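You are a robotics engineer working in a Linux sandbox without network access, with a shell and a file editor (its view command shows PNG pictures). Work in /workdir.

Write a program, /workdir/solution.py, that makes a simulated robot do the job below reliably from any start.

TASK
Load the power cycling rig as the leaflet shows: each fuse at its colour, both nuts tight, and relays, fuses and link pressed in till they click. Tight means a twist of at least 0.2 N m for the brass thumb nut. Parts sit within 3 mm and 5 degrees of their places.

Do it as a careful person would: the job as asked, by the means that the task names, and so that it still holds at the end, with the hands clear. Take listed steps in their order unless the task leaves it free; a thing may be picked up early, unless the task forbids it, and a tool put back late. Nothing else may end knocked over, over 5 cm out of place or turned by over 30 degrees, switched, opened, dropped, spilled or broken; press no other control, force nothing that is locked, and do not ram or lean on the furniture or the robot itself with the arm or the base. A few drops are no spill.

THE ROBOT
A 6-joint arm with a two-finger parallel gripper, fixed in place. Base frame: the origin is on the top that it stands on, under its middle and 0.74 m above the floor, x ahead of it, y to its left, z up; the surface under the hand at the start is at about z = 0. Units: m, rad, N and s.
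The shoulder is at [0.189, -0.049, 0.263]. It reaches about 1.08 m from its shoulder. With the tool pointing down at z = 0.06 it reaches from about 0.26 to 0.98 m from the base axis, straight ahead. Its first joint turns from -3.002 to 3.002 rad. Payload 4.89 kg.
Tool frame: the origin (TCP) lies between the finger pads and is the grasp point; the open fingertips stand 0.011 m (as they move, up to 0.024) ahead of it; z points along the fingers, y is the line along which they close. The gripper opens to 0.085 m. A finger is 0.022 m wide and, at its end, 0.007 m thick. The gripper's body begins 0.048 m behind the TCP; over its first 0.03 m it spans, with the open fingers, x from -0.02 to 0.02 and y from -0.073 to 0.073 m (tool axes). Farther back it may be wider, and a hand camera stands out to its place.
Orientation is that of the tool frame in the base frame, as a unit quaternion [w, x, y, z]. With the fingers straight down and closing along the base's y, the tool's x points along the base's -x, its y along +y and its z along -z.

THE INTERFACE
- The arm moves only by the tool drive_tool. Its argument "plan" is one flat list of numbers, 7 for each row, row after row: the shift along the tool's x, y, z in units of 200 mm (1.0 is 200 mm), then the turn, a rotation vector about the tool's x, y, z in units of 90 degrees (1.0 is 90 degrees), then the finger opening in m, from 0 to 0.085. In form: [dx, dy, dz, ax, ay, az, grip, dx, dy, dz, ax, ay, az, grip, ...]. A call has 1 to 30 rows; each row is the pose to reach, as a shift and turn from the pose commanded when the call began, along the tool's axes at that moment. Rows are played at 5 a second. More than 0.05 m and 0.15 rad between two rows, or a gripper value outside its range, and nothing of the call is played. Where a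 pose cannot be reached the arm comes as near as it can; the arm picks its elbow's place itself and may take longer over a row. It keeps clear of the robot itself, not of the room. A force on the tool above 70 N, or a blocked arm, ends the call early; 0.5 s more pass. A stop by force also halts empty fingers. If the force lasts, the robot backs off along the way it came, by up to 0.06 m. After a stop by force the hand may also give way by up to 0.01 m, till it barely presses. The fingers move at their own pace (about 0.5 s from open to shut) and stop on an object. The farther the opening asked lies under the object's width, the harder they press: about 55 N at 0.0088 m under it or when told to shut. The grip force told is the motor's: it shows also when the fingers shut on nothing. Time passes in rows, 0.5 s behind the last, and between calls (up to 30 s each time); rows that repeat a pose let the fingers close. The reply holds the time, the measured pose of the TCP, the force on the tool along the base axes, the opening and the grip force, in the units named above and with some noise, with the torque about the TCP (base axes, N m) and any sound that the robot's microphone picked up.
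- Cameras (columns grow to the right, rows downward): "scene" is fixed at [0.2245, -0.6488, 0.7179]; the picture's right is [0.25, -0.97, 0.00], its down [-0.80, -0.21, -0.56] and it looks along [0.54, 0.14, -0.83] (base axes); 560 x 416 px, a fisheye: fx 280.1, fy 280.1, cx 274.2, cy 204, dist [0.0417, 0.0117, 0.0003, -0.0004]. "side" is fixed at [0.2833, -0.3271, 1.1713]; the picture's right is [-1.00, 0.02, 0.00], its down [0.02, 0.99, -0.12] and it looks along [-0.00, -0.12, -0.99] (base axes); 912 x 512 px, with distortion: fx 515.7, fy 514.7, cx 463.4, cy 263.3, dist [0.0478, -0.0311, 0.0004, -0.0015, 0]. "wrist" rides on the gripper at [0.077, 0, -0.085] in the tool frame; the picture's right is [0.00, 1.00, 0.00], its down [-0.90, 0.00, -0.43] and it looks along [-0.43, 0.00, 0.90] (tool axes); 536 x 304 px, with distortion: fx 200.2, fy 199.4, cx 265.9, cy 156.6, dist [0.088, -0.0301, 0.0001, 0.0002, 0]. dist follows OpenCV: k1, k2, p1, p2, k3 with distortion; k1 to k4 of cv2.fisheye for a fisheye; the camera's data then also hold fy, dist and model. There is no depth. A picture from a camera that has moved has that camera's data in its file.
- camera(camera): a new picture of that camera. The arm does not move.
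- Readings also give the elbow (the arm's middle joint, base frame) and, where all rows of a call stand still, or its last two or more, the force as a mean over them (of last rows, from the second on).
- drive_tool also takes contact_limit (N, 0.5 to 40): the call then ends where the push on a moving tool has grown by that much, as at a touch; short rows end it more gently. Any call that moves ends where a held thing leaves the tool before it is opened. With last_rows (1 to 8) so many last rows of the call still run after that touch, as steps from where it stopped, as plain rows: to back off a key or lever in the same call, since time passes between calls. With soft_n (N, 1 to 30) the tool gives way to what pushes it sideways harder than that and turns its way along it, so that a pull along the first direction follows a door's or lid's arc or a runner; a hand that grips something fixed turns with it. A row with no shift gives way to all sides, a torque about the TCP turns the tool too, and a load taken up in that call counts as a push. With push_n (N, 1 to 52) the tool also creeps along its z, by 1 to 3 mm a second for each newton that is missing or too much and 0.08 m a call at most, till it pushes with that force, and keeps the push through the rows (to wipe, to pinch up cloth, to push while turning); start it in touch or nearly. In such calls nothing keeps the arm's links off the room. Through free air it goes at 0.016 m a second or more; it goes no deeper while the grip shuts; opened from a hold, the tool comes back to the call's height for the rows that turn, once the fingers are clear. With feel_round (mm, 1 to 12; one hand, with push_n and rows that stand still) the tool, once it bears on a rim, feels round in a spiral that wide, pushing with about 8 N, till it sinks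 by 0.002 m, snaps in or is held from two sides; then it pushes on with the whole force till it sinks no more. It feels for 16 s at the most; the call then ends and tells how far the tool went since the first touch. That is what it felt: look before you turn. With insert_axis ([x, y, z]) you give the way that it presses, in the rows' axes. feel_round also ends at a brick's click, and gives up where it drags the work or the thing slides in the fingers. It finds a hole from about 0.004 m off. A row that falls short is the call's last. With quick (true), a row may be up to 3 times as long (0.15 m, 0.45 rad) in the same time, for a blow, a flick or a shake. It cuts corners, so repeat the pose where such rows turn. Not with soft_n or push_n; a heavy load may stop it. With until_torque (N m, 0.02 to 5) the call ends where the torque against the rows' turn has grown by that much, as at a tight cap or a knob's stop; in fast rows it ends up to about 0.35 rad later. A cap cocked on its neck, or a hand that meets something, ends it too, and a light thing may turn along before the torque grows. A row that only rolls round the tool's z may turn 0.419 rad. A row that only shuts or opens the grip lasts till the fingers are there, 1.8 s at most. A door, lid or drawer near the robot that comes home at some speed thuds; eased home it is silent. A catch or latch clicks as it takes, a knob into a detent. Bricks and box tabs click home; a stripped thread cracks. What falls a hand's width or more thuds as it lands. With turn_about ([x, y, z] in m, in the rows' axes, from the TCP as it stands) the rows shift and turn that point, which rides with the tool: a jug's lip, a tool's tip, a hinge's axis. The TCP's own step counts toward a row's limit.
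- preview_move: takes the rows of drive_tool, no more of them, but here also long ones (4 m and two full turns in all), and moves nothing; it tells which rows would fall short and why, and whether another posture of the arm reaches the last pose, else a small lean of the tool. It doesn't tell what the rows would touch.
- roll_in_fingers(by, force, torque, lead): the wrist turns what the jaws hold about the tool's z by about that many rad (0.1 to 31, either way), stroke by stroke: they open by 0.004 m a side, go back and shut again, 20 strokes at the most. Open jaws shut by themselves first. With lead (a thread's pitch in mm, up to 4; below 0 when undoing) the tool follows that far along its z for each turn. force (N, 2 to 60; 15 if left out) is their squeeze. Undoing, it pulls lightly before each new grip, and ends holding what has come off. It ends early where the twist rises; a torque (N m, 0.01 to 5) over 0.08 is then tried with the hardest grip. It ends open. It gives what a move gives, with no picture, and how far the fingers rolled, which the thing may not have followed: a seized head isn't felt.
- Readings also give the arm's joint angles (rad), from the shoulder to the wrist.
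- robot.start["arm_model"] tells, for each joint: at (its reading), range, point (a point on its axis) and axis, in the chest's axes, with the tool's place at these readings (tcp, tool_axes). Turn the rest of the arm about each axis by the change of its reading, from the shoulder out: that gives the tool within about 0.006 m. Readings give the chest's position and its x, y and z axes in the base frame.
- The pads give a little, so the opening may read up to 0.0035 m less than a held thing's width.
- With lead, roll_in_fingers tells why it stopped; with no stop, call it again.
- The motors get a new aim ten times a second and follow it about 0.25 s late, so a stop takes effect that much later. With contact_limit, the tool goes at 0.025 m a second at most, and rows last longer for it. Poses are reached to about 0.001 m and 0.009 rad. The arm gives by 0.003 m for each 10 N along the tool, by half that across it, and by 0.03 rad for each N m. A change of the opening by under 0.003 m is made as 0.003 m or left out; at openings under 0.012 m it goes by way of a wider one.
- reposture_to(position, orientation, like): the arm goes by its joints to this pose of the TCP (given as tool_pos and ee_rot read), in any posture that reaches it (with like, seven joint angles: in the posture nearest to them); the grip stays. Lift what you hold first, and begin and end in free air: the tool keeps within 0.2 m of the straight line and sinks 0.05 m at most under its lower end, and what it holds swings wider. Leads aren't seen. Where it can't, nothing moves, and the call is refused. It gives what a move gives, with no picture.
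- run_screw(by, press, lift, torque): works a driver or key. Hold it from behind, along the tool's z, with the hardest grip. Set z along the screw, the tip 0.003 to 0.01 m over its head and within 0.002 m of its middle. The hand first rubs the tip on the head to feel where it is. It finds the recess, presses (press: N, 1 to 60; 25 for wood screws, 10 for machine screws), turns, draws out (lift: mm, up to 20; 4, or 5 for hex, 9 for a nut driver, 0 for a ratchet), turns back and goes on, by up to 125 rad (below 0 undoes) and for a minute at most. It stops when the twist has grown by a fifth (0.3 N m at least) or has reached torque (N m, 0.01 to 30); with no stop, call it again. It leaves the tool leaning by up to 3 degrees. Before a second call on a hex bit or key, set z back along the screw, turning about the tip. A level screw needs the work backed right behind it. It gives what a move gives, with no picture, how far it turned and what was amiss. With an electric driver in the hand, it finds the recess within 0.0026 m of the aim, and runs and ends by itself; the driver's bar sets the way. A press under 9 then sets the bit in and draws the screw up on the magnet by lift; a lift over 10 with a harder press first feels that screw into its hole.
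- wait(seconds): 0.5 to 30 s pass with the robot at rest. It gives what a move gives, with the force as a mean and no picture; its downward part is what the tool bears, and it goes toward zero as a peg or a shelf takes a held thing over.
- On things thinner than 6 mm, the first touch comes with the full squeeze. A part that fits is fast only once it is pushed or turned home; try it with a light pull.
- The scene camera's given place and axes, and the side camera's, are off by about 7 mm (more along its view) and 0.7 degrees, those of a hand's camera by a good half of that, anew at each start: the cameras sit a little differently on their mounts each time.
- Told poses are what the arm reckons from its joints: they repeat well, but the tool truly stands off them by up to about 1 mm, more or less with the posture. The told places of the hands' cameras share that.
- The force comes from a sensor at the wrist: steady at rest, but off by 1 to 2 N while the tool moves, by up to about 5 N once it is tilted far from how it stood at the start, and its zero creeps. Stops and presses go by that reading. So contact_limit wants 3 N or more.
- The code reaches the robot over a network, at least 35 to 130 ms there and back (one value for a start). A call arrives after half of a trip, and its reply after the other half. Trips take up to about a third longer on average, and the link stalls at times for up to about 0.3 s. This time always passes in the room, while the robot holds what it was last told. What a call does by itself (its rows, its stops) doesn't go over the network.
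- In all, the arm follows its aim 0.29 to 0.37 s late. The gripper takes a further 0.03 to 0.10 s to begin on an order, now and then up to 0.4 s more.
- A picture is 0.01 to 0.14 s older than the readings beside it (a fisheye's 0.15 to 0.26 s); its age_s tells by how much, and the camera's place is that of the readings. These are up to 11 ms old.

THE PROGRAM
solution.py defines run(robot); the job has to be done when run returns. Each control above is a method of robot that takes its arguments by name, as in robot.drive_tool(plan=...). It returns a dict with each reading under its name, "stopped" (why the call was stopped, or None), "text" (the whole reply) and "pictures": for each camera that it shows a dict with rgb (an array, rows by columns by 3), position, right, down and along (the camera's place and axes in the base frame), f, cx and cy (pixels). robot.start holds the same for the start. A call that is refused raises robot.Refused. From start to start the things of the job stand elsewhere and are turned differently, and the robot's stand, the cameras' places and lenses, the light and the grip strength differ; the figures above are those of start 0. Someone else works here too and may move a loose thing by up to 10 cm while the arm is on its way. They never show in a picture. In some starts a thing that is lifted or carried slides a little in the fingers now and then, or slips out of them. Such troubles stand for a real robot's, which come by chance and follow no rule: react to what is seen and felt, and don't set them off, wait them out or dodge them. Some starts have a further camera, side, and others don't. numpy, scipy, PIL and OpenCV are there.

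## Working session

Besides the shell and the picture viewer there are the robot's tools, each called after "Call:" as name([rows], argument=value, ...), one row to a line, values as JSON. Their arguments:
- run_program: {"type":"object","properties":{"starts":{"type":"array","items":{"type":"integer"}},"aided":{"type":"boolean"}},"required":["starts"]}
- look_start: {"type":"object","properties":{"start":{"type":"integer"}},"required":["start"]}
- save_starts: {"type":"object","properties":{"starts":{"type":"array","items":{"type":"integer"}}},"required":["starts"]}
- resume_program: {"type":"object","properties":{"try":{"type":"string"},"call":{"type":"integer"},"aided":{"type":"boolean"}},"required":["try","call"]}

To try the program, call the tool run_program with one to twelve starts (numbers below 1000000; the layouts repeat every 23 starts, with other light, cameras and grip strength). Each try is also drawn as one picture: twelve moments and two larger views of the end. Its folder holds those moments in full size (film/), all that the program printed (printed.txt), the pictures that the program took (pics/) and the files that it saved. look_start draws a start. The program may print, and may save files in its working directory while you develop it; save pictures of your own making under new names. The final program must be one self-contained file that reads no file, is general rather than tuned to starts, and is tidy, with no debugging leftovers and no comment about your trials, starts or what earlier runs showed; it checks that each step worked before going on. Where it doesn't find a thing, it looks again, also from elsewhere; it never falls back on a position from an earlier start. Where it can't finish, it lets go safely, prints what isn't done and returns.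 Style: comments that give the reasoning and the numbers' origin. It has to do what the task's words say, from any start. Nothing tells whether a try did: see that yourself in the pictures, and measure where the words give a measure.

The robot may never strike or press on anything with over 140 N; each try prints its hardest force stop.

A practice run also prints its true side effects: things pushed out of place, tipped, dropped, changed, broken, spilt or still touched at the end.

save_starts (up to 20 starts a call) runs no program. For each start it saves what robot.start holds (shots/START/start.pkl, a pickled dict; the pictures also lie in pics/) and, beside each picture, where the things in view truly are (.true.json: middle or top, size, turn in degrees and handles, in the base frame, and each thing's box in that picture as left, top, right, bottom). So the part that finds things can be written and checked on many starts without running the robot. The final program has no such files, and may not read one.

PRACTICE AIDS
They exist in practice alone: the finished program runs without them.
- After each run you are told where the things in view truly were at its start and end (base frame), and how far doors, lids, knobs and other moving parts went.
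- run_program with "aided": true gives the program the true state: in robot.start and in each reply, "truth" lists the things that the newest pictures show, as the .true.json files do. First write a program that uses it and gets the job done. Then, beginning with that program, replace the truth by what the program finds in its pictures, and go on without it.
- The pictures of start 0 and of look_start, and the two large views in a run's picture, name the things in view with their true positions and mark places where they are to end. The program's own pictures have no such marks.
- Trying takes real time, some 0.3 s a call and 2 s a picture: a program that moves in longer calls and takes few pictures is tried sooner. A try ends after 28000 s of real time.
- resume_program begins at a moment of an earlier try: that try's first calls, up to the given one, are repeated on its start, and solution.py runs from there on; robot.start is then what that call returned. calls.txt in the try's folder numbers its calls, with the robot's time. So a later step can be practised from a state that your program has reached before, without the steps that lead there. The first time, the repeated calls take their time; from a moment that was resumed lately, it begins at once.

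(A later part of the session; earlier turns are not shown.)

```bash
cd /workdir; cat src/45_paint.py src/50_fit.py
```

```text
# ---------------------------------------------------------------- telling paints apart

# Hue (middle and half width, degrees), then ranges of saturation and brightness, with the mat taken as white.
# Measured on the parts. Copper is "orange" and brass "yellow"; against the cream mat, white looks faintly blue.
PAINTS = {"orange": (22, 12, 0.20, 2, 0.3, 9), "yellow": (49, 13, 0.25, 2, 0.3, 9), "red": (357, 12, 0.22, 2, 0.2, 9),
          "green": (137, 22, 0.25, 2, 0.2, 9), "purple": (272, 20, 0.22, 2, 0.2, 9), "blue": (220, 10, 0.48, 2, 0.15, 9),
          "white": (215, 50, 0.05, 0.21, 0.4, 9), "black": (0, 999, -1, 0.45, -1, 0.37),
          "mat": (0, 999, -1, 0.06, 0.62, 1.07), "table": (203, 8, 0.28, 0.50, 0.45, 9)}
CLIPPED = 250  # a channel over this has lost its hue


def mat_colour(views, mat):
    """The mat's colour in the pictures: the middle of its lighter half, beside the board."""
    points = plane_grid(mat, np.arange(-110, 190, 6) * MM, np.r_[-370:-170:6, 170:370:6] * MM, MAT_TOP).reshape(-1, 3)
    colours = np.concatenate([sample(view.rgb, view.project(points))[sample(view.free, view.project(points)) > 0]
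                              for view in views])
    colours = colours[colours.max(1) < CLIPPED]
    return np.median(colours[colours.sum(1) > np.median(colours.sum(1))], 0)


def within(values, low, high, soft):
    return np.clip(np.minimum(values - low, high - values) / soft + 0.5, 0, 1)


def paint_shares(rgb, white):
    """For each paint, how surely (0 to 1) each pixel has it."""
    relative = (rgb / white).astype(np.float32)
    relative[..., 2] *= 1 + 0.035 * within(relative[..., 1], -1, 0.9, 0.2)  # the mat's shade is that much warmer
    hue, saturation, brightness = np.moveaxis(cv2.cvtColor(relative, cv2.COLOR_RGB2HSV), -1, 0)
    shares = {name: within((hue - middle + 180) % 360 - 180, -half, half, 6)
              * within(saturation, pale, deep, 0.03 + 0.3 * max(pale, 0)) * within(brightness, dark, light, 0.15)
              for name, (middle, half, pale, deep, dark, light) in PAINTS.items()}
    # An overexposed spot may be the mat as well as something white.
    burnt = within(rgb[..., 0], CLIPPED, 999, 6) * (saturation < 0.2)
    shares["mat"] *= (1 - burnt) * within(relative[..., 2] - relative[..., 0], -1, 0.025 * brightness, 0.03)
    shares["white"] += burnt * (0.4 - shares["white"])
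    return shares


def paint_maps(view, mat, rig):
    """For each paint, what each pixel says for a part's face of that paint showing there: from 1 down to -1.

    Bare mat or table speaks against it. Glare hardly does, nor anything else, which may stand in front."""
    shares = paint_shares(cv2.GaussianBlur(view.rgb, (0, 0), 0.7), view.camera.white)
    holders, board = view.outline_of(mat, HOLDERS, 3), view.outline_of(rig, BOARD + POCKETS + STUDS, 3)
    dull = view.rgb[..., 0] < 0.85 * view.camera.white[0]
    # The holders and the rig have paints of their own that would pass for a part's.
    shares["white"] *= 1 - np.maximum(holders * dull, board)
    shares["black"] *= 1 - np.maximum(holders, board)
    shares["mat"] *= 1 - holders
    for paint in ("green", "yellow"):
        shares[paint] *= 1 - board
    bare = np.maximum(shares["mat"], shares["table"])
    return {paint: cv2.GaussianBlur(1.2 * shares[paint] - 0.2 - 0.8 * bare, (0, 0), 1.0) * view.free for paint in PAINTS}
# ---------------------------------------------------------------- fitting a part's model to pictures

def edge_pulls(edges, own, frame, view, blockers, reach):
    """Looks across each visible model edge for the picture's nearest edge, up to `reach` pixels away.

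    Returns how far off it lies (px), how sure that is (0 to 1), and how the model edge moves across
    the picture with a small step of `frame`."""
    eye = apply(inverse(frame), view.frame[:3, 3])
    sight = eye - edges[:, :3]
    facing = np.maximum(np.sum(sight * edges[:, 6:9], 1), np.sum(sight * edges[:, 9:12], 1)) > 0
    edges = edges[facing]
    edges = edges[~own.hide(edges[:, :3], eye) & ~blockers.hide(apply(frame, edges[:, :3]), view.frame[:3, 3])]
    to_camera = inverse(view.frame) @ frame
    seen = apply(to_camera, edges[:, :3]) @ view.lens.T
    pixels = seen[:, :2] / np.maximum(seen[:, 2:], 0.005)
    keep = sample(view.free, pixels) > 0
    edges, seen, pixels = edges[keep], seen[keep], pixels[keep]
    by_point = (view.lens[:2] - pixels[:, :, None] * view.lens[2]) / seen[:, 2:, None] @ to_camera[:3, :3]
    along = unit(np.einsum("nij,nj->ni", by_point, edges[:, 3:6]))
    across = along[:, ::-1] * [1, -1]
    moves = np.einsum("ni,nij->nj", across, by_point)

    offsets = np.arange(-reach - 1, reach + 1.1, 0.5)
    lines = pixels[:, None] + offsets[:, None] * across[:, None]
    colours = sum(sample(view.tones, lines + k * along[:, None]) for k in (-1, 0, 1)) / 3
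    contrast = np.linalg.norm(colours[:, 2:] - colours[:, :-2], axis=-1)
    before, middle, after = contrast[:, :-2], contrast[:, 1:-1], contrast[:, 2:]
    offsets = offsets[2:-2]
    # A faint edge where it is expected counts for more than a strong one farther off.
    sure = middle ** 2 / (middle ** 2 + FAINT_EDGE ** 2) * (middle >= np.maximum(before, after))
    best = np.arange(len(edges)), (sure * np.exp(-(offsets / reach) ** 2)).argmax(1)
    peak = (after - before)[best] / np.maximum(2 * (2 * middle - before - after)[best], 1e-6)
    return offsets[best[1]] + 0.5 * np.clip(peak, -1, 1), sure[best], np.hstack([moves, np.cross(edges[:, :3], moves)])


def fit_edges(kind, frame, views, blockers, spread=(4 * MM,) * 3 + (0.3,) * 3, reaches=(3, 2, 2, 1.5, 1.5)):
    """Moves a part's pose onto the edges in the views. Also returns the share of its edges that then have one.

    `spread` is how far it may be off along and about its own axes."""
    start, firmness = frame, np.diag(1 / np.square(spread))
    for reach in reaches:
        off, sure, moves = (np.concatenate(column) for column in
                            zip(*[edge_pulls(kind.edges, kind.core, frame, view, blockers, reach) for view in views]))
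        # Neighbouring points on an edge err together, so each counts as good to a pixel only.
        weights = sure / (1 + (off / (0.35 * reach)) ** 2) ** 2
        moved = inverse(start) @ frame
        frame = nudged(frame, np.linalg.solve(moves.T @ (moves * weights[:, None]) + firmness, moves.T @ (weights * off)
                                              - firmness @ np.r_[moved[:3, 3], rotvec_of(moved[:3, :3])]))
    return frame, np.sum(sure * np.exp(-(off / 0.7) ** 2)) / max(len(off), 20)


def paint_scores(kind, frames, views):
    """For each pose, the area (m2) that shows the kind's paints less that which doesn't, and the area in view."""
    points = np.c_[kind.points, np.ones(len(kind.points))].T.astype(np.float32)
    sums = np.zeros((len(frames), 2))
    for view in views:
        in_camera = inverse(view.frame) @ frames
        eyes = -np.einsum("nji,nj->ni", in_camera[:, :3, :3], in_camera[:, :3, 3])
        x, y, depth = np.moveaxis((view.lens @ in_camera[:, :3]).astype(np.float32) @ points, 1, 0)
        height, depth = len(view.free), np.maximum(depth, 0.005)
        rows = np.clip(y / depth, 0, height - 1) + (height * kind.paint).astype(np.float32)
        values = cv2.remap(view.stacked(kind.paints), x / depth, rows, cv2.INTER_LINEAR)
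        sums += np.einsum("ns,nsc->nc", kind.shown[(eyes @ SIGHTS.T).argmax(1)], values)
    return sums.T / len(views)


# The ways to lie on a face: upright, flat, on end, upside down. Every part is the same turned half round.
LYING = [turn(np.array(rotvec) * 90 * DEG) for rotvec in ((0, 0, 0), (1, 0, 0), (0, 1, 0), (2, 0, 0))]


def resting(kind, spot, rotation):
    """The pose of a part that rests on a spot, turned so."""
    return pose(spot - UP * (kind.corners @ rotation.T)[:, 2].min(), rotation)


def distinct(frames, apart):
    """The frames less those that are like an earlier one, or like it turned half round."""
    alike = ((np.linalg.norm(frames[:, None, :3, 3] - frames[None, :, :3, 3], axis=-1) < apart)
             & (frames[:, :3, 2] @ frames[:, :3, 2].T > 0.96) & (np.abs(frames[:, :3, 0] @ frames[:, :3, 0].T) > 0.96))
    return frames[~np.tril(alike, -1).any(1)]


def breed(kind, chains, worth, sizes, tilt, random):
    """Improves poses by keeping the best of random steps that shrink; level ones, or with `tilt` any."""
    brood, stride = 12, np.maximum(kind.size / 8, 3 * MM)
    for size in sizes:
        young = np.repeat(chains, brood, 0)
        scale = size * (np.arange(len(young))[:, None] % brood > 0)  # each brood keeps its parent
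        young[:, :3, 3] += np.einsum("nij,nj->ni", young[:, :3, :3], random.normal(0, scale * stride)) * [1, 1, tilt]
        turns = random.normal(0, scale * np.array([tilt, tilt, 1]) * 9 * MM / kind.size.max())
        young[:, :3, :3] = Rotation.from_rotvec(turns).as_matrix() @ young[:, :3, :3]
        values = worth(young).reshape(len(chains), brood)
        best = young.reshape(-1, brood, 4, 4)[np.arange(len(chains)), values.argmax(1)]
        chains = distinct(best[np.argsort(-values.max(1))], 1.4 * stride.max())[:max(8, len(chains) - 1)]
    return chains


def search_pose(kind, spot, views, ground, random):
    """Likely poses of a part near a spot on the ground: some that lie flat, as most do, and some that needn't."""
    def worth(frames):
        corners = np.einsum("nij,cj->nci", frames[:, :3, :3], kind.corners) + frames[:, None, :3, 3]
        lowest = ground.distance(corners).min(1)
        # Sinking into the ground costs more than hovering, since it may lie on something.
        return paint_scores(kind, frames, views)[0] + 0.01 * np.minimum(lowest + MM, 0) - 0.002 * np.abs(lowest)

    chains = []
    for lying in LYING:
        frames = np.array([resting(kind, spot, yawed(yaw) @ lying) for yaw in np.arange(0, 360, 2.25) * DEG])
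        offsets = random.normal(0, np.maximum(kind.size / 6, 4 * MM), (len(frames), 3))
        frames[:, :3, 3] += np.einsum("nij,nj->ni", frames[:, :3, :3], offsets) * [1, 1, 0]
        chains += [quarter[worth(quarter).argmax()] for quarter in np.split(frames, 4)]
    flat = breed(kind, np.array(chains), worth, np.geomspace(1, 0.2, 12), False, random)
    return [*flat[:5], *breed(kind, flat, worth, np.geomspace(1, 0.1, 40), True, random)[:5]]


def fitted_part(kind, frame, views, blockers, **how):
    """A part fitted to the views from a rough pose, with the merit of that fit."""
    frame, edge_share = fit_edges(kind, frame, views, blockers, **how)
    score, area = paint_scores(kind, frame[None], views)[:, 0]
    return Part(kind, frame, edge_share + 0.5 * score / max(area, 1e-4))


def best_of(parts, views):
    """Of several fits of one part, the likeliest: sound, accounting for most of its paint, and upright if in doubt."""
    kind, frames = parts[0].kind, np.array([part.frame for part in parts])
    painted = paint_scores(kind, frames, views)[0]
    upright = (frames[:, 2, 2] > 0.85) * (len(kind.paints) == 1)
    return parts[np.argmax([part.merit for part in parts] + 0.5 * painted / max(painted.max(), 1e-4) + 0.1 * upright)]


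def spots_of(paint, views, grid, count):
    """The points of a grid on the ground, at most `count`, above which the views agree on most of a paint."""
    levels = grid + UP * np.reshape([0.010, 0.026], (2, 1, 1, 1))
    sums = sum(sample(view.stacked([paint]), view.project(levels)) for view in views)
    share = np.maximum(sums[..., 0] / (sums[..., 1] + 1), 0).max(0)
    share = cv2.GaussianBlur(share, (0, 0), 1.3) - 0.7 * cv2.GaussianBlur(share, (0, 0), 6)  # wide glare is no part
    peaks = (share == cv2.dilate(share, np.ones((7, 7)))) & (share > 0.03) & (sums[0, ..., 1] > 1.5)
    return grid[peaks][np.argsort(-share[peaks])[:count]]


def views_of_spot(views, spot, count=6):
    """The nearest views that show a spot."""
    ring = spot + 0.012 * SIGHTS[::40]
    showing = [view for view in views if sample(view.free, view.project(ring)).mean() > 0.6]
    return sorted(showing, key=lambda view: np.linalg.norm(view.frame[:3, 3] - spot))[:count]
```

```bash
cd /workdir; cat src/60_arm.py src/65_grasp.py src/70_bench.py; cat solution.py; cat dev.py; cat rec.py
```

```text
# ---------------------------------------------------------------- moving

class Trouble(Exception):
    """A step didn't go as planned; the caller looks again and tries anew."""


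def hand_clearance(tools, opening, solids, cap, held=()):
    """Least gap between the solids and the hand, the wrist and the boxes it holds ((frame, boxes) in the tool)."""
    gaps = solids.clearance(tools, np.concatenate([hand_boxes(opening), BACK_OF_HAND]), cap)
    gaps = np.minimum(gaps, solids.distance(joints(tools)[1]).min(-1) - 0.075)  # the wrist's housings
    return np.minimum(gaps, solids.clearance(tools @ held[0], held[1], cap)) if held else gaps


def routes(start, goal, opening, solids, held=()):
    """Lists of corner poses, lowest first, that lead clear of the solids and within the joints' ranges."""
    covered = Solids(solids.groups + [(pose(), BLANKET)])

    def sound(a, b, arc, things, margin):
        rows = rows_between(a, b, 0.02, 0.1, arc)
        turns = np.abs(np.diff(joints(np.concatenate([[a], rows]))[0], axis=0))
        return (joint_room(rows).min() > min(0, joint_room(a)) and turns.max() < 0.5
                and hand_clearance(rows, opening, things, 0.02, held).min() >= margin)

    def ways_up(tool):
        """The pose and those straight above it that it can reach, with a finger's breadth of room all round."""
        room = hand_clearance(tool[None], opening, solids, 0.02, held)[0]
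        for rise in (0, 0.015, 0.035, 0.06, 0.10, 0.15, 0.22):
            top = shifted(tool, UP * rise)
            if rise and not sound(tool, top, False, solids, min(room - 1 * MM, 1 * MM)):
                return
            if hand_clearance(top[None], opening, covered, 0.02, held)[0] >= 0.012:
                yield rise, top

    pairs = sorted(itertools.product(list(ways_up(start)), list(ways_up(goal))), key=lambda p: p[0][0] + p[1][0])
    for arc in (False, True):
        for (_, first), (_, second) in pairs:
            if sound(first, second, arc, covered, 0.012):
                yield [(first, False), (second, arc), (goal, False)]


class Arm:
    """Drives the robot by poses in the base frame and keeps its latest readings."""

    def __init__(self, robot):
        self.robot, self.grip = robot, FULL_OPENING
        self.read(robot.start)
        self.camera = Camera(robot.start["pictures"]["wrist"], self.tool)

    def read(self, reply):
        w, x, y, z = reply["ee_rot"]
        self.tool = pose(reply["tool_pos"], Rotation.from_quat([x, y, z, w]).as_matrix())
        self.opening, self.stopped = reply["opening"], reply.get("stopped") or ""
        self.force = np.array(reply.get("mean force", reply["ft_force"]))
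        self.reply = reply

    def plan(self, rows, start):
        plan, last = [], np.zeros(3)
        for step in inverse(start) @ np.array(rows):
            # Past half a turn the rotation vector has to grow on, not jump to the other way round.
            rotvec = rotvec_of(step[:3, :3])
            last = min(rotvec, rotvec - 2 * np.pi * unit(rotvec), key=lambda way: np.linalg.norm(way - last))
            plan += [*step[:3, 3] / 0.2, *last / (90 * DEG), self.grip]
        return [float(value) for value in plan]

    def play(self, rows, **how):
        """Drives through the rows. They count from the measured pose, which is the commanded one in free air."""
        start, rows = self.tool, list(rows)
        while rows:
            # A call holds 30 rows, and its rotation vectors must stay under half a turn.
            count = next((k for k, row in enumerate(rows[:30])
                          if np.linalg.norm(rotvec_of(start[:3, :3].T @ row[:3, :3])) > 2.9), 30)
            self.read(self.robot.drive_tool(plan=self.plan(rows[:count], start), **how))
            if "out of reach" in self.reply["text"]:
                raise Trouble("a pose was out of reach")
            if "left the tool" in self.stopped:
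                raise Trouble("the part slipped out of the fingers")
            if "passed its limit" in self.stopped or "blocked" in self.stopped:
                raise Trouble("the hand met something")
            if self.stopped:
                return
            start, rows = rows[:count][-1], rows[count:]

    def reaches(self, rows):
        """Whether the robot's own preview passes the rows; it knows where the arm would meet itself."""
        picked = [rows[k] for k in np.unique(np.linspace(0, len(rows) - 1, 30).round().astype(int))]
        return "every row is in reach" in self.robot.preview_move(plan=self.plan(picked, self.tool))["text"]

    def travel(self, goal, solids, held=(), then=()):
        """Goes to a pose through free air; `then` are poses that must be in reach after it. False if there's no way."""
        # Quick rows cut corners, so each corner is given twice; the last repeats let the arm settle.
        step, turn_step = (0.05, 0.25) if held else (0.10, 0.33)
        opening = self.opening if held else max(self.opening, self.grip)
        for corners in itertools.islice(routes(self.tool, goal, opening, solids, held), 0, 12, 4):
            rows = [self.tool]
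            for corner, arc in corners:
                if not np.allclose(corner, rows[-1]):
                    rows += [*rows_between(rows[-1], corner, step, turn_step, arc), corner]
            if self.reaches(rows[1:] + [goal, *then]):
                self.play(rows[1:] + [goal], quick=True)
                return True
        return False

    def slide(self, goal, step=0.02, **how):
        """A short straight move."""
        self.play([*rows_between(self.tool, goal, step)] + [goal] * (0 if how else 2), **how)

    def settle_at(self, goal):
        """Takes up the millimetre or two that a long move leaves."""
        for _ in range(3):
            error = inverse(goal) @ self.tool
            if np.linalg.norm(error[:3, 3]) < 0.5 * MM and np.linalg.norm(rotvec_of(error[:3, :3])) < 0.4 * DEG:
                return
            self.slide(goal)

        self.grip = opening
        self.play([self.tool] * 2)

    def look(self):
        picture = self.robot.camera(camera="wrist")["pictures"]["wrist"]
        return View(self.camera, picture, self.tool[:3, 3], self.opening)
# ---------------------------------------------------------------- choosing a grasp

# Each way to hold a part: the tool's pose in the part's frame, the width held, and how firm that is (about 0 to 10).
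GRASP = np.dtype([("tool", float, (4, 4)), ("width", float), ("firmness", float)])
HOVER = 0.045  # the hand comes in from this far


def pad_cover(points, rotation, places):
    """Where a pad's end stands at `places` (across and along the tool): middle, spread and area of the points it covers."""
    flat = points @ rotation[:, [0, 2]]
    off = flat[None] - places[:, None]
    # The pad's outer millimetre doesn't count, since the hand may be that far off.
    covered = (np.abs(off[..., 0]) < PAD_HALF_WIDTH - MM) & (off[..., 1] < -MM) & (off[..., 1] > -PAD_LENGTH)
    shares = covered / np.maximum(covered.sum(1, keepdims=True), 1)
    middle = shares @ flat
    return middle, np.sqrt(np.maximum(shares @ np.sum(flat ** 2, 1) - np.sum(middle ** 2, 1), 0)), covered.sum(1)


@functools.lru_cache(None)
def grasps_of(kind):
    """All ways to hold a kind of part between two opposite faces."""
    body = max(kind.boxes, key=lambda box: np.prod(box[1] - box[0])).mean(0)
    reach = 40 if kind is BAR else 16
    grasps = []
    for axis in np.flatnonzero(kind.size < 0.07):
        sides = [kind.contacts(axis, side) for side in (0, 1)]
        width, first, second = kind.size[axis], *np.roll(np.eye(3), -axis, 0)[1:]
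        for sign, angle in itertools.product((1, -1), np.arange(0, 360, 5) * DEG):
            y, z = sign * np.eye(3)[axis], np.cos(angle) * first + np.sin(angle) * second
            rotation = np.column_stack([np.cross(y, z), y, z])
            places = (np.array(list(itertools.product(range(-reach, reach + 1, 2), np.arange(-12, 17, 1.0)))) * MM
                      + body @ rotation[:, [0, 2]])
            middles, spreads, counts = zip(*[pad_cover(points, rotation, places) for points in sides])
            # A wide patch bears most twist. It should lie in the pad's middle and the part's, and face its fellow.
            firmness = (np.minimum(*spreads) / MM + 0.25 * np.sqrt(np.maximum(*counts))
                        - 0.10 * np.abs(middles[0][:, 0] - places[:, 0]) / MM
                        - 0.15 * np.linalg.norm(middles[0] - body @ rotation[:, [0, 2]], axis=1) / MM * (kind is not BAR)
                        - 0.50 * np.linalg.norm(middles[0] - middles[1], axis=1) / MM - 2 * (axis == 2))
            for (across, along), firm in zip(*(rows[(firmness > 2) & (np.minimum(*counts) > 4)] for rows in (places, firmness))):
                grasps.append((pose(rotation @ [across, 0, along - fingertip(width)], rotation), width, firm))
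    return np.array(grasps, GRASP)
# ---------------------------------------------------------------- what is known about the bench

# Wide views from above everything on the table (x, y of the TCP), the front right first.
OVERVIEWS = [(0.40, -0.46), (0.62, -0.46), (0.10, -0.65), (0.55, -0.10), (0.50, 0.30)]
OVERVIEW_HEIGHT = 0.35
# Two rows of views, 0.23 m up, show each spot on and round the mat four times or more: x, pitch, ys.
SURVEY = [(0.02, 0, (0.32, 0.16, 0, -0.16, -0.32)), (0.21, 25 * DEG, (-0.38, -0.23, -0.08, 0.08, 0.23, 0.38))]
# Fits of parts that are there have a merit of 0.7 to 1.2, those of ghosts stay under 0.55.
LEAST_MERIT, SURE_MERIT = 0.6, 0.9


def tool_for_camera(position, rotation):
    return pose(position - rotation @ CAMERA[:3, 3], rotation)


class Bench:
    """Where the mat, the rig and the parts are, kept up by looking."""

    def __init__(self, arm):
        self.arm, self.mat, self.rig = arm, None, None
        self.loose, self.fitted = [], []  # the first in the base frame, the second in the rig's
        self.random = np.random.default_rng(0)

    def fixtures(self):
        return [(self.mat, GROUND + HOLDERS), (self.mat @ LEAFLET_FOOT, LEAFLET), (pose(), ROBOT_STAND),
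                (self.rig, BOARD + POCKETS + STUDS + SOCKETS)]

    def solids(self, without=None):
        return Solids(self.fixtures() + [part.group for part in self.loose if part is not without]
                      + [(self.rig @ part.frame, part.kind.boxes) for part in self.fitted if part is not without])

    def painted(self, view):
        view.maps = paint_maps(view, self.mat, self.rig)
        return view

    def ground_grid(self, middle, half_x, half_y):
        """Points 4 mm apart on the table, the mat or the board round a spot."""
        grid = plane_grid(pose(middle * [1, 1, 0], self.mat[:3, :3]), np.arange(-half_x, half_x, 0.004),
                          np.arange(-half_y, half_y, 0.004), 0)
        for top, solid in ((MAT_TOP, (self.mat, GROUND)), (BOARD_TOP, (self.rig, BOARD))):
            grid[Solids([solid]).distance(grid * [1, 1, 0] + UP * (top - MM)) < 0, 2] = top
        return grid

    def parts_in(self, views, grid):
        """The loose parts that the views show over a grid, the surest first."""
        ground = Solids([(self.mat, GROUND), (self.rig, BOARD)])
        fixed = Solids(self.fixtures() + [(self.rig @ part.frame, part.kind.boxes) for part in self.fitted])
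        taken = [(self.rig @ part.frame, part.kind.boxes) for part in self.fitted]
        missing = collections.Counter(KIT) - collections.Counter(part.kind for part in self.fitted)
        fits = []
        for kind, count in missing.items():
            # White also shows on the bar, the fuses' blades and in glare, so it gets more tries.
            for spot in spots_of(kind.paints[0], views, grid, count + (14 if "white" == kind.paints[0] else 4)):
                showing = views_of_spot(views, spot + 0.01 * UP)
                sure = Solids(taken + [part.group for part in fits if part.merit > SURE_MERIT])
                if len(showing) > 1 and sure.distance(spot + UP * np.array([[0.006], [0.014], [0.024]])).min() > 2 * MM:
                    near = fixed.near(spot, 0.2)
                    fits.append(best_of([fitted_part(kind, frame, showing, near) for frame in
                                         search_pose(kind, spot, showing, ground, self.random)], showing))
        parts = []
        for part in sorted(fits, key=lambda part: -part.merit):
            if part.merit > LEAST_MERIT and missing[part.kind] and not part.overlaps(taken):
                parts.append(part)
                taken.append(part.group)
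                missing[part.kind] -= 1
        return parts

    def look_from(self, tool):
        """A view from this pose or, drawn towards the middle of the arm's range, from near it. None if neither works."""
        inwards = unit(tool[:3, 3] * [1, 1, 0]) * np.sign(0.5 - np.hypot(*tool[:2, 3]))
        nearby = [shifted(tool, inwards * far) for far in np.arange(0, 0.3, 0.03)]
        for tool in [tool for tool in nearby if joint_room(tool) > 0.08][:3]:
            if self.arm.travel(tool, self.solids()):
                return self.arm.look()
        return None

    def overview(self, x, y):
        """The board's rough pose from a wide view. One cut off by the picture's edge is looked at again from above."""
        arm = self.arm
        table = Solids([(pose([0, 0, OVERVIEW_HEIGHT - 0.07]), GROUND[:1])])  # all that may stand on it
        arm.slide(shifted(arm.tool, UP * max(0, OVERVIEW_HEIGHT - arm.tool[2, 3])), 0.045)
        for _ in range(3):
            if not arm.travel(pose([x, y, OVERVIEW_HEIGHT], facing_down(np.pi, 20 * DEG)), table):
                return None
            view = arm.look()
            board = find_board(view)
            if board is None or sample(view.free, view.project(apply(board, corners_of(BOARD[0])))).all():
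                return board
            x, y = board[:2, 3] + [0.1, 0]
        return None

    def find_rig(self):
        """Finds the board from above, then fits its place and the camera's mount to views from four sides."""
        for x, y in OVERVIEWS:
            self.rig = self.mat = self.overview(x, y)
            if self.rig is None:
                continue
            middle = apply(self.rig, [0.01, 0, BOARD_TOP])
            pan = joints(pose(middle + 0.1 * UP, facing_down(np.pi)))[0][0]
            views = []
            for yaw, pitch, roll in np.array([(315, 5, 15), (225, -12, 0), (135, 25, -15), (45, -5, 0)]) * DEG:
                rotation = facing_down(pan + yaw, pitch, roll)
                sight = rotation @ CAMERA[:3, :3] @ unit(np.array([0, -0.25, 1]))  # above the fingers in the picture
                views.append(self.look_from(tool_for_camera(middle - 0.18 * sight, rotation)))
            views = [view for view in views if view]
            self.rig = self.mat = calibrate(self.arm.camera, views, self.rig) if len(views) > 2 else None
            if self.rig is not None:
                return views
        raise Trouble("the rig wasn't found")

    def survey_views(self):
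        views = [self.look_from(tool_for_camera(apply(self.mat, [x, y, 0.23]),
                                                self.mat[:3, :3] @ facing_down(np.pi, pitch)))
                 for x, pitch, ys in SURVEY for y in ys]
        return [view for view in views if view]
import sys
sys.path.insert(0,'/workdir')
from dev import *
from rec import Rec
def run(robot):
    t0=time.time(); r=Rec(robot); arm=Arm(r); b=Bench(arm)
    V=b.find_rig(); W=b.survey_views()
    print(len(V),len(W),'rig',b.rig[:3,3],arm.reply['time'],time.time()-t0)
import sys,pickle,time
sys.path.insert(0,'/workdir')
from main import *
from rect import truth
np.set_printoptions(precision=4,suppress=True,linewidth=200)
def layout_of(robot):
    return int(np.argmin([np.linalg.norm(np.array(pickle.load(open(f'/workdir/shots/{s}/start.pkl','rb'))['tool_pos'])-robot.start['tool_pos']) for s in range(23)]))
def rig_of(s):
    b=[t for t in truth(s) if t['name']=='clamp bar'][0]['centre']; return pose([b[0]-0.12,b[1],0])
def tool_of(r):
    w,x,y,z=r['ee_rot']; return pose(r['tool_pos'],Rotation.from_quat([x,y,z,w]).as_matrix())
class Dev:
    def __init__(s,robot): s.r=robot; s.last=robot.start; s.g=0.085; s.shots=[]
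    @property
    def T(s): return tool_of(s.last)
    def play(s,rows,g=None,**kw):
        s.g=s.g if g is None else g
        for k in range(0,len(rows),30):
            base=s.T if k==0 else rows[k-1]; plan=[]
            for T in rows[k:k+30]:
                D=inverse(base)@T; plan+=[*(D[:3,3]/0.2),*(rotvec_of(D[:3,:3])/(np.pi/2)),s.g]
            s.last=s.r.drive_tool(plan=[float(x) for x in plan],**kw)
            if s.last['stopped'] or 'out of reach' in s.last['text']:
                print('STOP',s.last['stopped'],[l for l in s.last['text'].split('\n') if 'reach' in l]); break
        return s.last
    def go(s,T,g=None,hold=0,step=0.045,tstep=0.14,**kw):
        rows=list(straight_rows(s.T,T,step,tstep))
        if len(rows)>21: 
            s.play(rows[:20],g,**kw); rows=list(straight_rows(s.T,T,step,tstep))
        return s.play(rows+[T]*hold,g,**kw)
    def shot(s,tag=None,cam='wrist'):
        r=s.r.camera(camera=cam); r['read']={k:v for k,v in s.last.items() if k!='pictures'}; r['tag']=tag; s.shots.append(r); return r
    def save(s): pickle.dump(s.shots,open('shots.pkl','wb'))
    def say(s,t=''):
        r=s.last; print(t,r['time'],r['tool_pos'],'F',r['ft_force'],'M',r['wrist_torque'],'w',r['opening'],r['grip_force'],r['stopped'],{k:v for k,v in r.items() if k not in ('stopped','text','time','tool_pos','ee_rot','ft_force','mean force','wrist_torque','opening','grip_force','joint angles','elbow',"joints allow a turn about the tool's z of",'chest position','chest axes','pictures','truth')})
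straight_rows=rows_between
CAM=pose([0.077,0,-0.0841],turn([0,-25.463*DEG,0])@yawed(90*DEG))
def within_reach(T):
    for k in range(60):
        if joint_room(T)>0.08: return T
        d=unit(T[:3,3]*[1,1,0]); T=shifted(T,d*0.01*(1 if np.hypot(*T[:2,3])<0.5 else -1))
    print('unreachable'); return T
from mont import mont
def load(path,cam=None):
    S=pickle.load(open(f'/workdir/runs/{path}/shots.pkl','rb')); cam=cam or Camera(); V=[]
    for s in S:
        if 'wrist' not in s['pictures'] or 'read' not in s: continue
        r=s['read']; v=View(cam,s['pictures']['wrist'],np.array(r['tool_pos']),r['opening']); v.tag=s.get('tag'); V.append(v)
    return cam,V
def dots(im,uv,k=1,col=(255,0,0),r=1):
    for u in np.reshape(uv,(-1,2)):
        if abs(u).max()<3000: cv2.circle(im,tuple(np.round(((u+0.5)*k-0.5)*16).astype(int).tolist()),int(r*16),col,-1 if r<2 else 1,cv2.LINE_AA,4)
def big(v,k): return cv2.resize(v.rgb.astype(np.uint8),None,fx=k,fy=k,interpolation=cv2.INTER_CUBIC)
def loadcal(path,L):
    cam,V=load(path); cam.mount_error,rig=pickle.load(open(f'/workdir/cal{L}.pkl','rb')); return cam,V,rig
def ortho(v,F,z,x0,x1,y0,y1,res=0.2,step=10,gamma=0.7):
    uv=v.project(plane_grid(F,np.arange(x0,x1,res)*MM,np.arange(y0,y1,res)*MM,z*MM)).astype(np.float32)
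    im=np.clip(cv2.remap(v.rgb,uv,None,cv2.INTER_CUBIC),0,255); im=(255*(im/255.)**gamma).astype(np.uint8)
    for x in np.arange(np.ceil(x0/step)*step,x1,step):
        r=int(round((x-x0)/res)); im[r,::5]=(255,0,0); cv2.putText(im,'%d'%x,(0,r-2),0,0.4,(255,0,255),1)
    for y in np.arange(np.ceil(y0/step)*step,y1,step):
        r=int(round((y-y0)/res)); im[::5,r]=(255,0,0); cv2.putText(im,'%d'%y,(r+1,10),0,0.4,(255,0,255),1)
    return im
def stack(rows,f='/workdir/v/a.png'):
    rows=[np.hstack([np.pad(i,((0,max(j.shape[0] for j in r)-i.shape[0]+4),(0,4),(0,0))) for i in r]) for r in rows]
    W=max(i.shape[1] for i in rows)
    cv2.imwrite(f,np.vstack([np.pad(i,((0,0),(0,W-i.shape[1]),(0,0))) for i in rows])[:,:,::-1])
import rec
def views_of(run,cam=None):
    """all wrist views of a logged run, with the index of the call"""
    L=rec.read(run); last=L[0][2]; cam=cam or Camera(last['pictures']['wrist'],tool_of(last)); V=[]
    for i,(n,kw,r) in enumerate(L):
        if n in('drive_tool','wait','roll_in_fingers','reposture_to'): last=r
        if n=='camera' and 'wrist' in r['pictures']:
            v=View(cam,r['pictures']['wrist'],np.array(last['tool_pos']),last['opening']); v.call=i; V.append(v)
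    return cam,V
def load(path,cam=None):
    S=pickle.load(open(f'/workdir/runs/{path}/shots.pkl','rb')); V=[]
    for s in S:
        if 'wrist' not in s['pictures'] or 'read' not in s: continue
        r=s['read']
        if cam is None: cam=Camera(s['pictures']['wrist'],tool_of(r)); cam.told=pose([0.077,0,-0.0841],turn([0,-25.463*DEG,0])@yawed(90*DEG))
        v=View(cam,s['pictures']['wrist'],np.array(r['tool_pos']),r['opening']); v.tag=s.get('tag'); V.append(v)
    return cam,V
import os,glob
SETS={s:f'015_start{s}' for s in (23,24,26,27,28,29,30,31,32,34,35,37)}; SETS.update({25:'014_start25',33:'014_start33'})
def dataset(s):
    """camera, [overview, 4 cal, 11 survey], rig"""
    cam,V=load(f'008_start{s}') if s<23 else views_of(SETS[s]); f=f'/workdir/cal{s}.pkl'
    if not os.path.exists(f):
        rig=calibrate(cam,V[1:5],find_board(V[0])); rig=refine_mount(cam,V[1:],rig); pickle.dump((cam.mount_error,rig),open(f,'wb'))
    cam.mount_error,rig=pickle.load(open(f,'rb')); return cam,V,rig
ALL=[0,5,13,15]+sorted(SETS)

def white(v,rig):
    P=plane_grid(rig,np.arange(-110,190,6)*MM,np.arange(-370,370,6)*MM,MAT_TOP).reshape(-1,3)
    uv=v.project(P); c=sample(v.rgb,uv)[sample(v.free,uv)>0]; l=c.sum(1)
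    c=c[(l>np.percentile(l,50))&(l<np.percentile(l,85))]
    return np.median(c,0)
"""dev: records all calls and replies"""
import pickle,time
class Rec:
    def __init__(s,robot):
        s.r=robot; s.start=robot.start; s.Refused=robot.Refused; s.f=open('log.pkl','wb'); s.n=0; s.put('start',{},robot.start)
    def put(s,n,kw,r): pickle.dump((n,kw,r),s.f); s.f.flush()
    def __getattr__(s,n):
        def call(**kw):
            s.n+=1; r=getattr(s.r,n)(**kw); s.put(n,kw,r); return r
        return call
def read(run):
    f=open(f'/workdir/runs/{run}/log.pkl','rb'); out=[]
    while True:
        try: out.append(pickle.load(f))
        except (EOFError,pickle.UnpicklingError): return out
```

View /workdir/start0/pics/000_side.png

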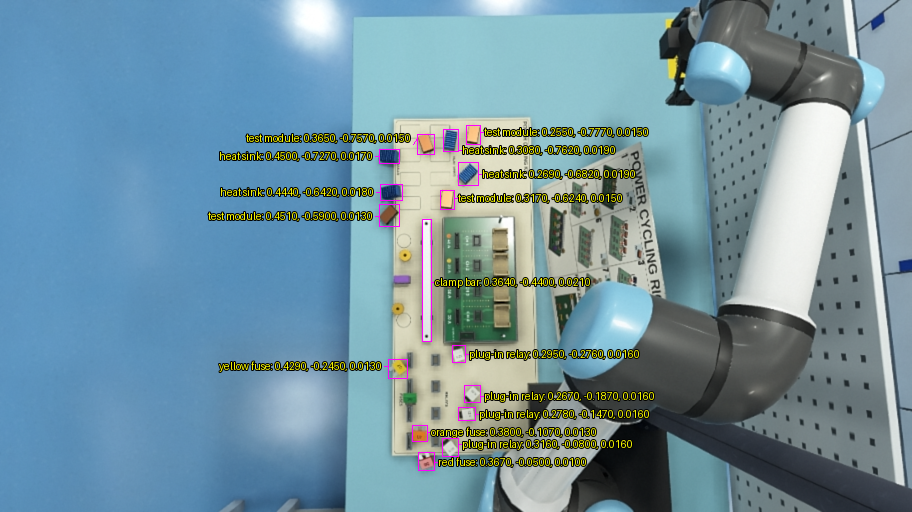

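```bash
cd /workdir; cat t13.py t15.py fake.py rect.py build.py; ls runs; nproc; free -g
```

```text
from dev import *
from geo import tpose,overlay
KN={'test module':MODULE,'heat sink':SINK,'clamp bar':BAR,'plug-in relay':RELAY,**{c+' fuse':k for c,k in FUSES.items()}}
def job(s):
    cam,V,rig=dataset(s); V=V[5:]; cam.white=mat_colour(V,rig)
    for v in V: v.maps=paint_maps(v,rig,rig)
    ground=Solids([(rig,GROUND+BOARD)]); random=np.random.default_rng(0); blockers=Solids([(rig,HOLDERS+BOARD)]); out=[]
    for kind in dict.fromkeys(KIT):
        for spot in spots_of(kind.paints[0],V,rig,ground,KIT.count(kind)+(14 if kind is RELAY else 3)):
            vs=views_of_spot(V,spot+UP*0.01)
            if len(vs)<2: continue
            P=[fitted_part(kind,f,vs,blockers.near(spot,0.15)) for f in search_pose(kind,spot,vs,ground,random)]
            out.append((kind.name,spot,len(vs),[(p.frame,p.dbg) for p in P]))
    pickle.dump((rig,out),open(f'v/hyp{s}.pkl','wb'))
if __name__=='__main__':
    import multiprocessing as mp
    cv2.setNumThreads(1)
    with mp.Pool(2) as p: p.map(job,ALL)
from dev import *
from geo import tpose
KN={'test module':MODULE,'heat sink':SINK,'clamp bar':BAR,'plug-in relay':RELAY,**{c+' fuse':k for c,k in FUSES.items()}}
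K={k.name:k for k in KIT}
def err(kind,f,t,dx):
    d=np.linalg.norm(f[:3,3]-dx-t['centre'])*1000; tilt=angle_between(f[:3,2],UP)/DEG
    if kind is BAR: tilt=min(tilt,180-tilt)
    return d,abs(tilt-t['tilt'])
bad=0;n=0;good=[];fal=[]
for s in ALL:
    rig,out=pickle.load(open(f'v/hyp{s}.pkl','rb')); T=truth(s%23); dx=rig[:3,3]-rig_of(s%23)[:3,3]-[0.0007,0,0]
    P=[]
    for name,spot,nv,H in out:
        mx=max(h[1][1] for h in H)
        m=[h[1][0]+0.5*h[1][1]/max(h[1][2],100)+0.5*(h[1][1]/max(mx,100)-1)+(0.1*(h[0][2,2]>0.85)-0.1 if name=='heat sink' else 0) for h in H]; k=int(np.argmax(m)); P.append((m[k],K[name],H[k][0],nv,H,m))
    P.sort(key=lambda p:-p[0]); S=[]; rej=[]
    for p in P:
        if S and Solids([(q[2],q[1].boxes) for q in S]).clearance(p[2][None],p[1].boxes,0.01)[0]<-0.004: continue
        if sum(q[1] is p[1] for q in S)<KIT.count(p[1]): S.append(p)
        else: rej.append(p)
    fal+=[(round(p[0],2),p[1].name,s) for p in rej[:1]]
    if len(S)<20: print(s,'found',len(S))
    good+=[(round(p[0],2),p[1].name,s,p[3]) for p in S]
    for t in T:
        kind=KN[t['name']]; c=[p for p in S if p[1] is kind]; n+=1
        if not c: print(s,'none',kind.name); continue
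        p=min(c,key=lambda p:err(kind,p[2],t,dx)[0]); d,a=err(kind,p[2],t,dx)
        if d>2.5 or a>8:
            bad+=1; print(s,kind.name,'nv',p[3],'d %.1f a %.0f tilt %d'%(d,a,t['tilt']),np.round((np.array(t['centre'])-rig[:3,3])*1000),' | '.join('m%.2f e%.2f s%.0f d%.0f a%.0f'%(m,h[1][0],h[1][1],*err(kind,h[0],t,dx)) for m,h in sorted(zip(p[5],p[4]),key=lambda x:-x[0])[:3]))
print(bad,n); print(sorted(good)[:14]); print(sorted(fal)[::-1][:8])
"""dev: kinematic stand-in to check the motion code offline"""
from dev import *
class Fake:
    class Refused(Exception): pass
    def __init__(s,L):
        s.start=pickle.load(open(f'shots/{L}/start.pkl','rb')); s.T=tool_of(s.start); s.t=0; s.w=0.085
    def reply(s):
        x,y,z,w=Rotation.from_matrix(s.T[:3,:3]).as_quat()
        return dict(tool_pos=s.T[:3,3].copy(),ee_rot=[w,x,y,z],opening=s.w,ft_force=[0,0,0],text='every row is in reach',stopped=None,time=s.t)
    def drive_tool(s,plan,quick=False,**kw):
        P=np.reshape(plan,(-1,7)); assert len(P)<=30; T0=s.T; k=3 if quick else 1
        for p in P:
            T=nudged(T0,np.r_[p[:3]*0.2,p[3:6]*np.pi/2]); D=inverse(s.T)@T
            assert np.linalg.norm(D[:3,3])<=0.05*k and np.linalg.norm(rotvec_of(D[:3,:3]))<=0.15*k; assert joint_room(T)>-0.02
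            s.T=T; s.t+=0.2; s.w=p[6]
        s.t+=0.6; return s.reply()
    def preview_move(s,plan): return s.reply()
if __name__=='__main__':
    import main
    for L in range(23):
        r=Fake(L); arm=Arm(r); arm.look=lambda:1; b=Bench(arm); rig=rig_of(L)
        main.find_board=lambda v:rig; main.calibrate=lambda *a:rig; t=time.time()
        V=b.find_rig(); W=b.survey_views(); print(L,len(V),len(W),round(r.t),round(time.time()-t,1),end=' | ')
import pickle,json,numpy as np,cv2
from mont import mont
def proj(c,P):
    R=np.array([c['right'],c['down'],c['along']]); X=(P-c['position'])@R.T
    x=X[...,0]/X[...,2]; y=X[...,1]/X[...,2]; k1,k2,p1,p2,k3=c['dist']; r=x*x+y*y; s=1+k1*r+k2*r*r+k3*r**3
    return np.stack([c['f']*(x*s+2*p1*x*y+p2*(r+2*x*x))+c['cx'],c['fy']*(y*s+p1*(r+2*y*y)+2*p2*x*y)+c['cy']],-1)
def truth(s):
    T={}
    for c in ['side','scene','wrist']:
        for t in json.load(open(f'/workdir/shots/{s}/pics/000_{c}.true.json'))['things']:
            T[(t['name'],tuple(t['centre']))]=t
    return list(T.values())
if __name__=='__main__':
    ims=[]
    for s in range(23):
        d=pickle.load(open(f'shots/{s}/start.pkl','rb')); c=d['pictures']['side']
        T=truth(s); b=[t for t in T if t['name']=='clamp bar'][0]['centre']
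        r=[np.hypot(*t['centre'][:2]) for t in T]; print(s,b,round(min(r),3),round(max(r),3),np.round(np.min([t['centre'] for t in T],0)-b,3)[:2],np.round(np.max([t['centre'] for t in T],0)-b,3)[:2])
        X,Y=np.meshgrid(np.arange(-0.25,0.14,0.0014),np.arange(-0.44,0.44,0.0014),indexing='ij')
        uv=proj(c,np.stack([X+b[0],Y+b[1],0*X+0.018],-1)).astype(np.float32)
        ims.append(cv2.remap(c['rgb'],uv[...,0],uv[...,1],cv2.INTER_CUBIC))
    mont(ims[12:],3,'v/a.png',labels=range(12,23))
import glob
open('/workdir/main.py','w').write('\n\n'.join(open(f).read().rstrip()+'\n' for f in sorted(glob.glob('/workdir/src/*.py'))))
003_start0
004_start0
005_start0
006_start0
007_start0
008_start0
008_start13
008_start15
008_start5
009_start0
010_start0
011_start0
012_start0
013_start23
013_start24
013_start25
013_start26
013_start27
013_start28
013_start29
013_start30
013_start31
013_start32
013_start33
013_start34
014_start25
014_start33
015_start23
015_start24
015_start26
015_start27
015_start28
015_start29
015_start30
015_start31
015_start32
015_start34
015_start35
015_start37
2
               total        used        free      shared  buff/cache   available
Mem:               3           0           3           0           0           3
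Swap:              0           0           0
```

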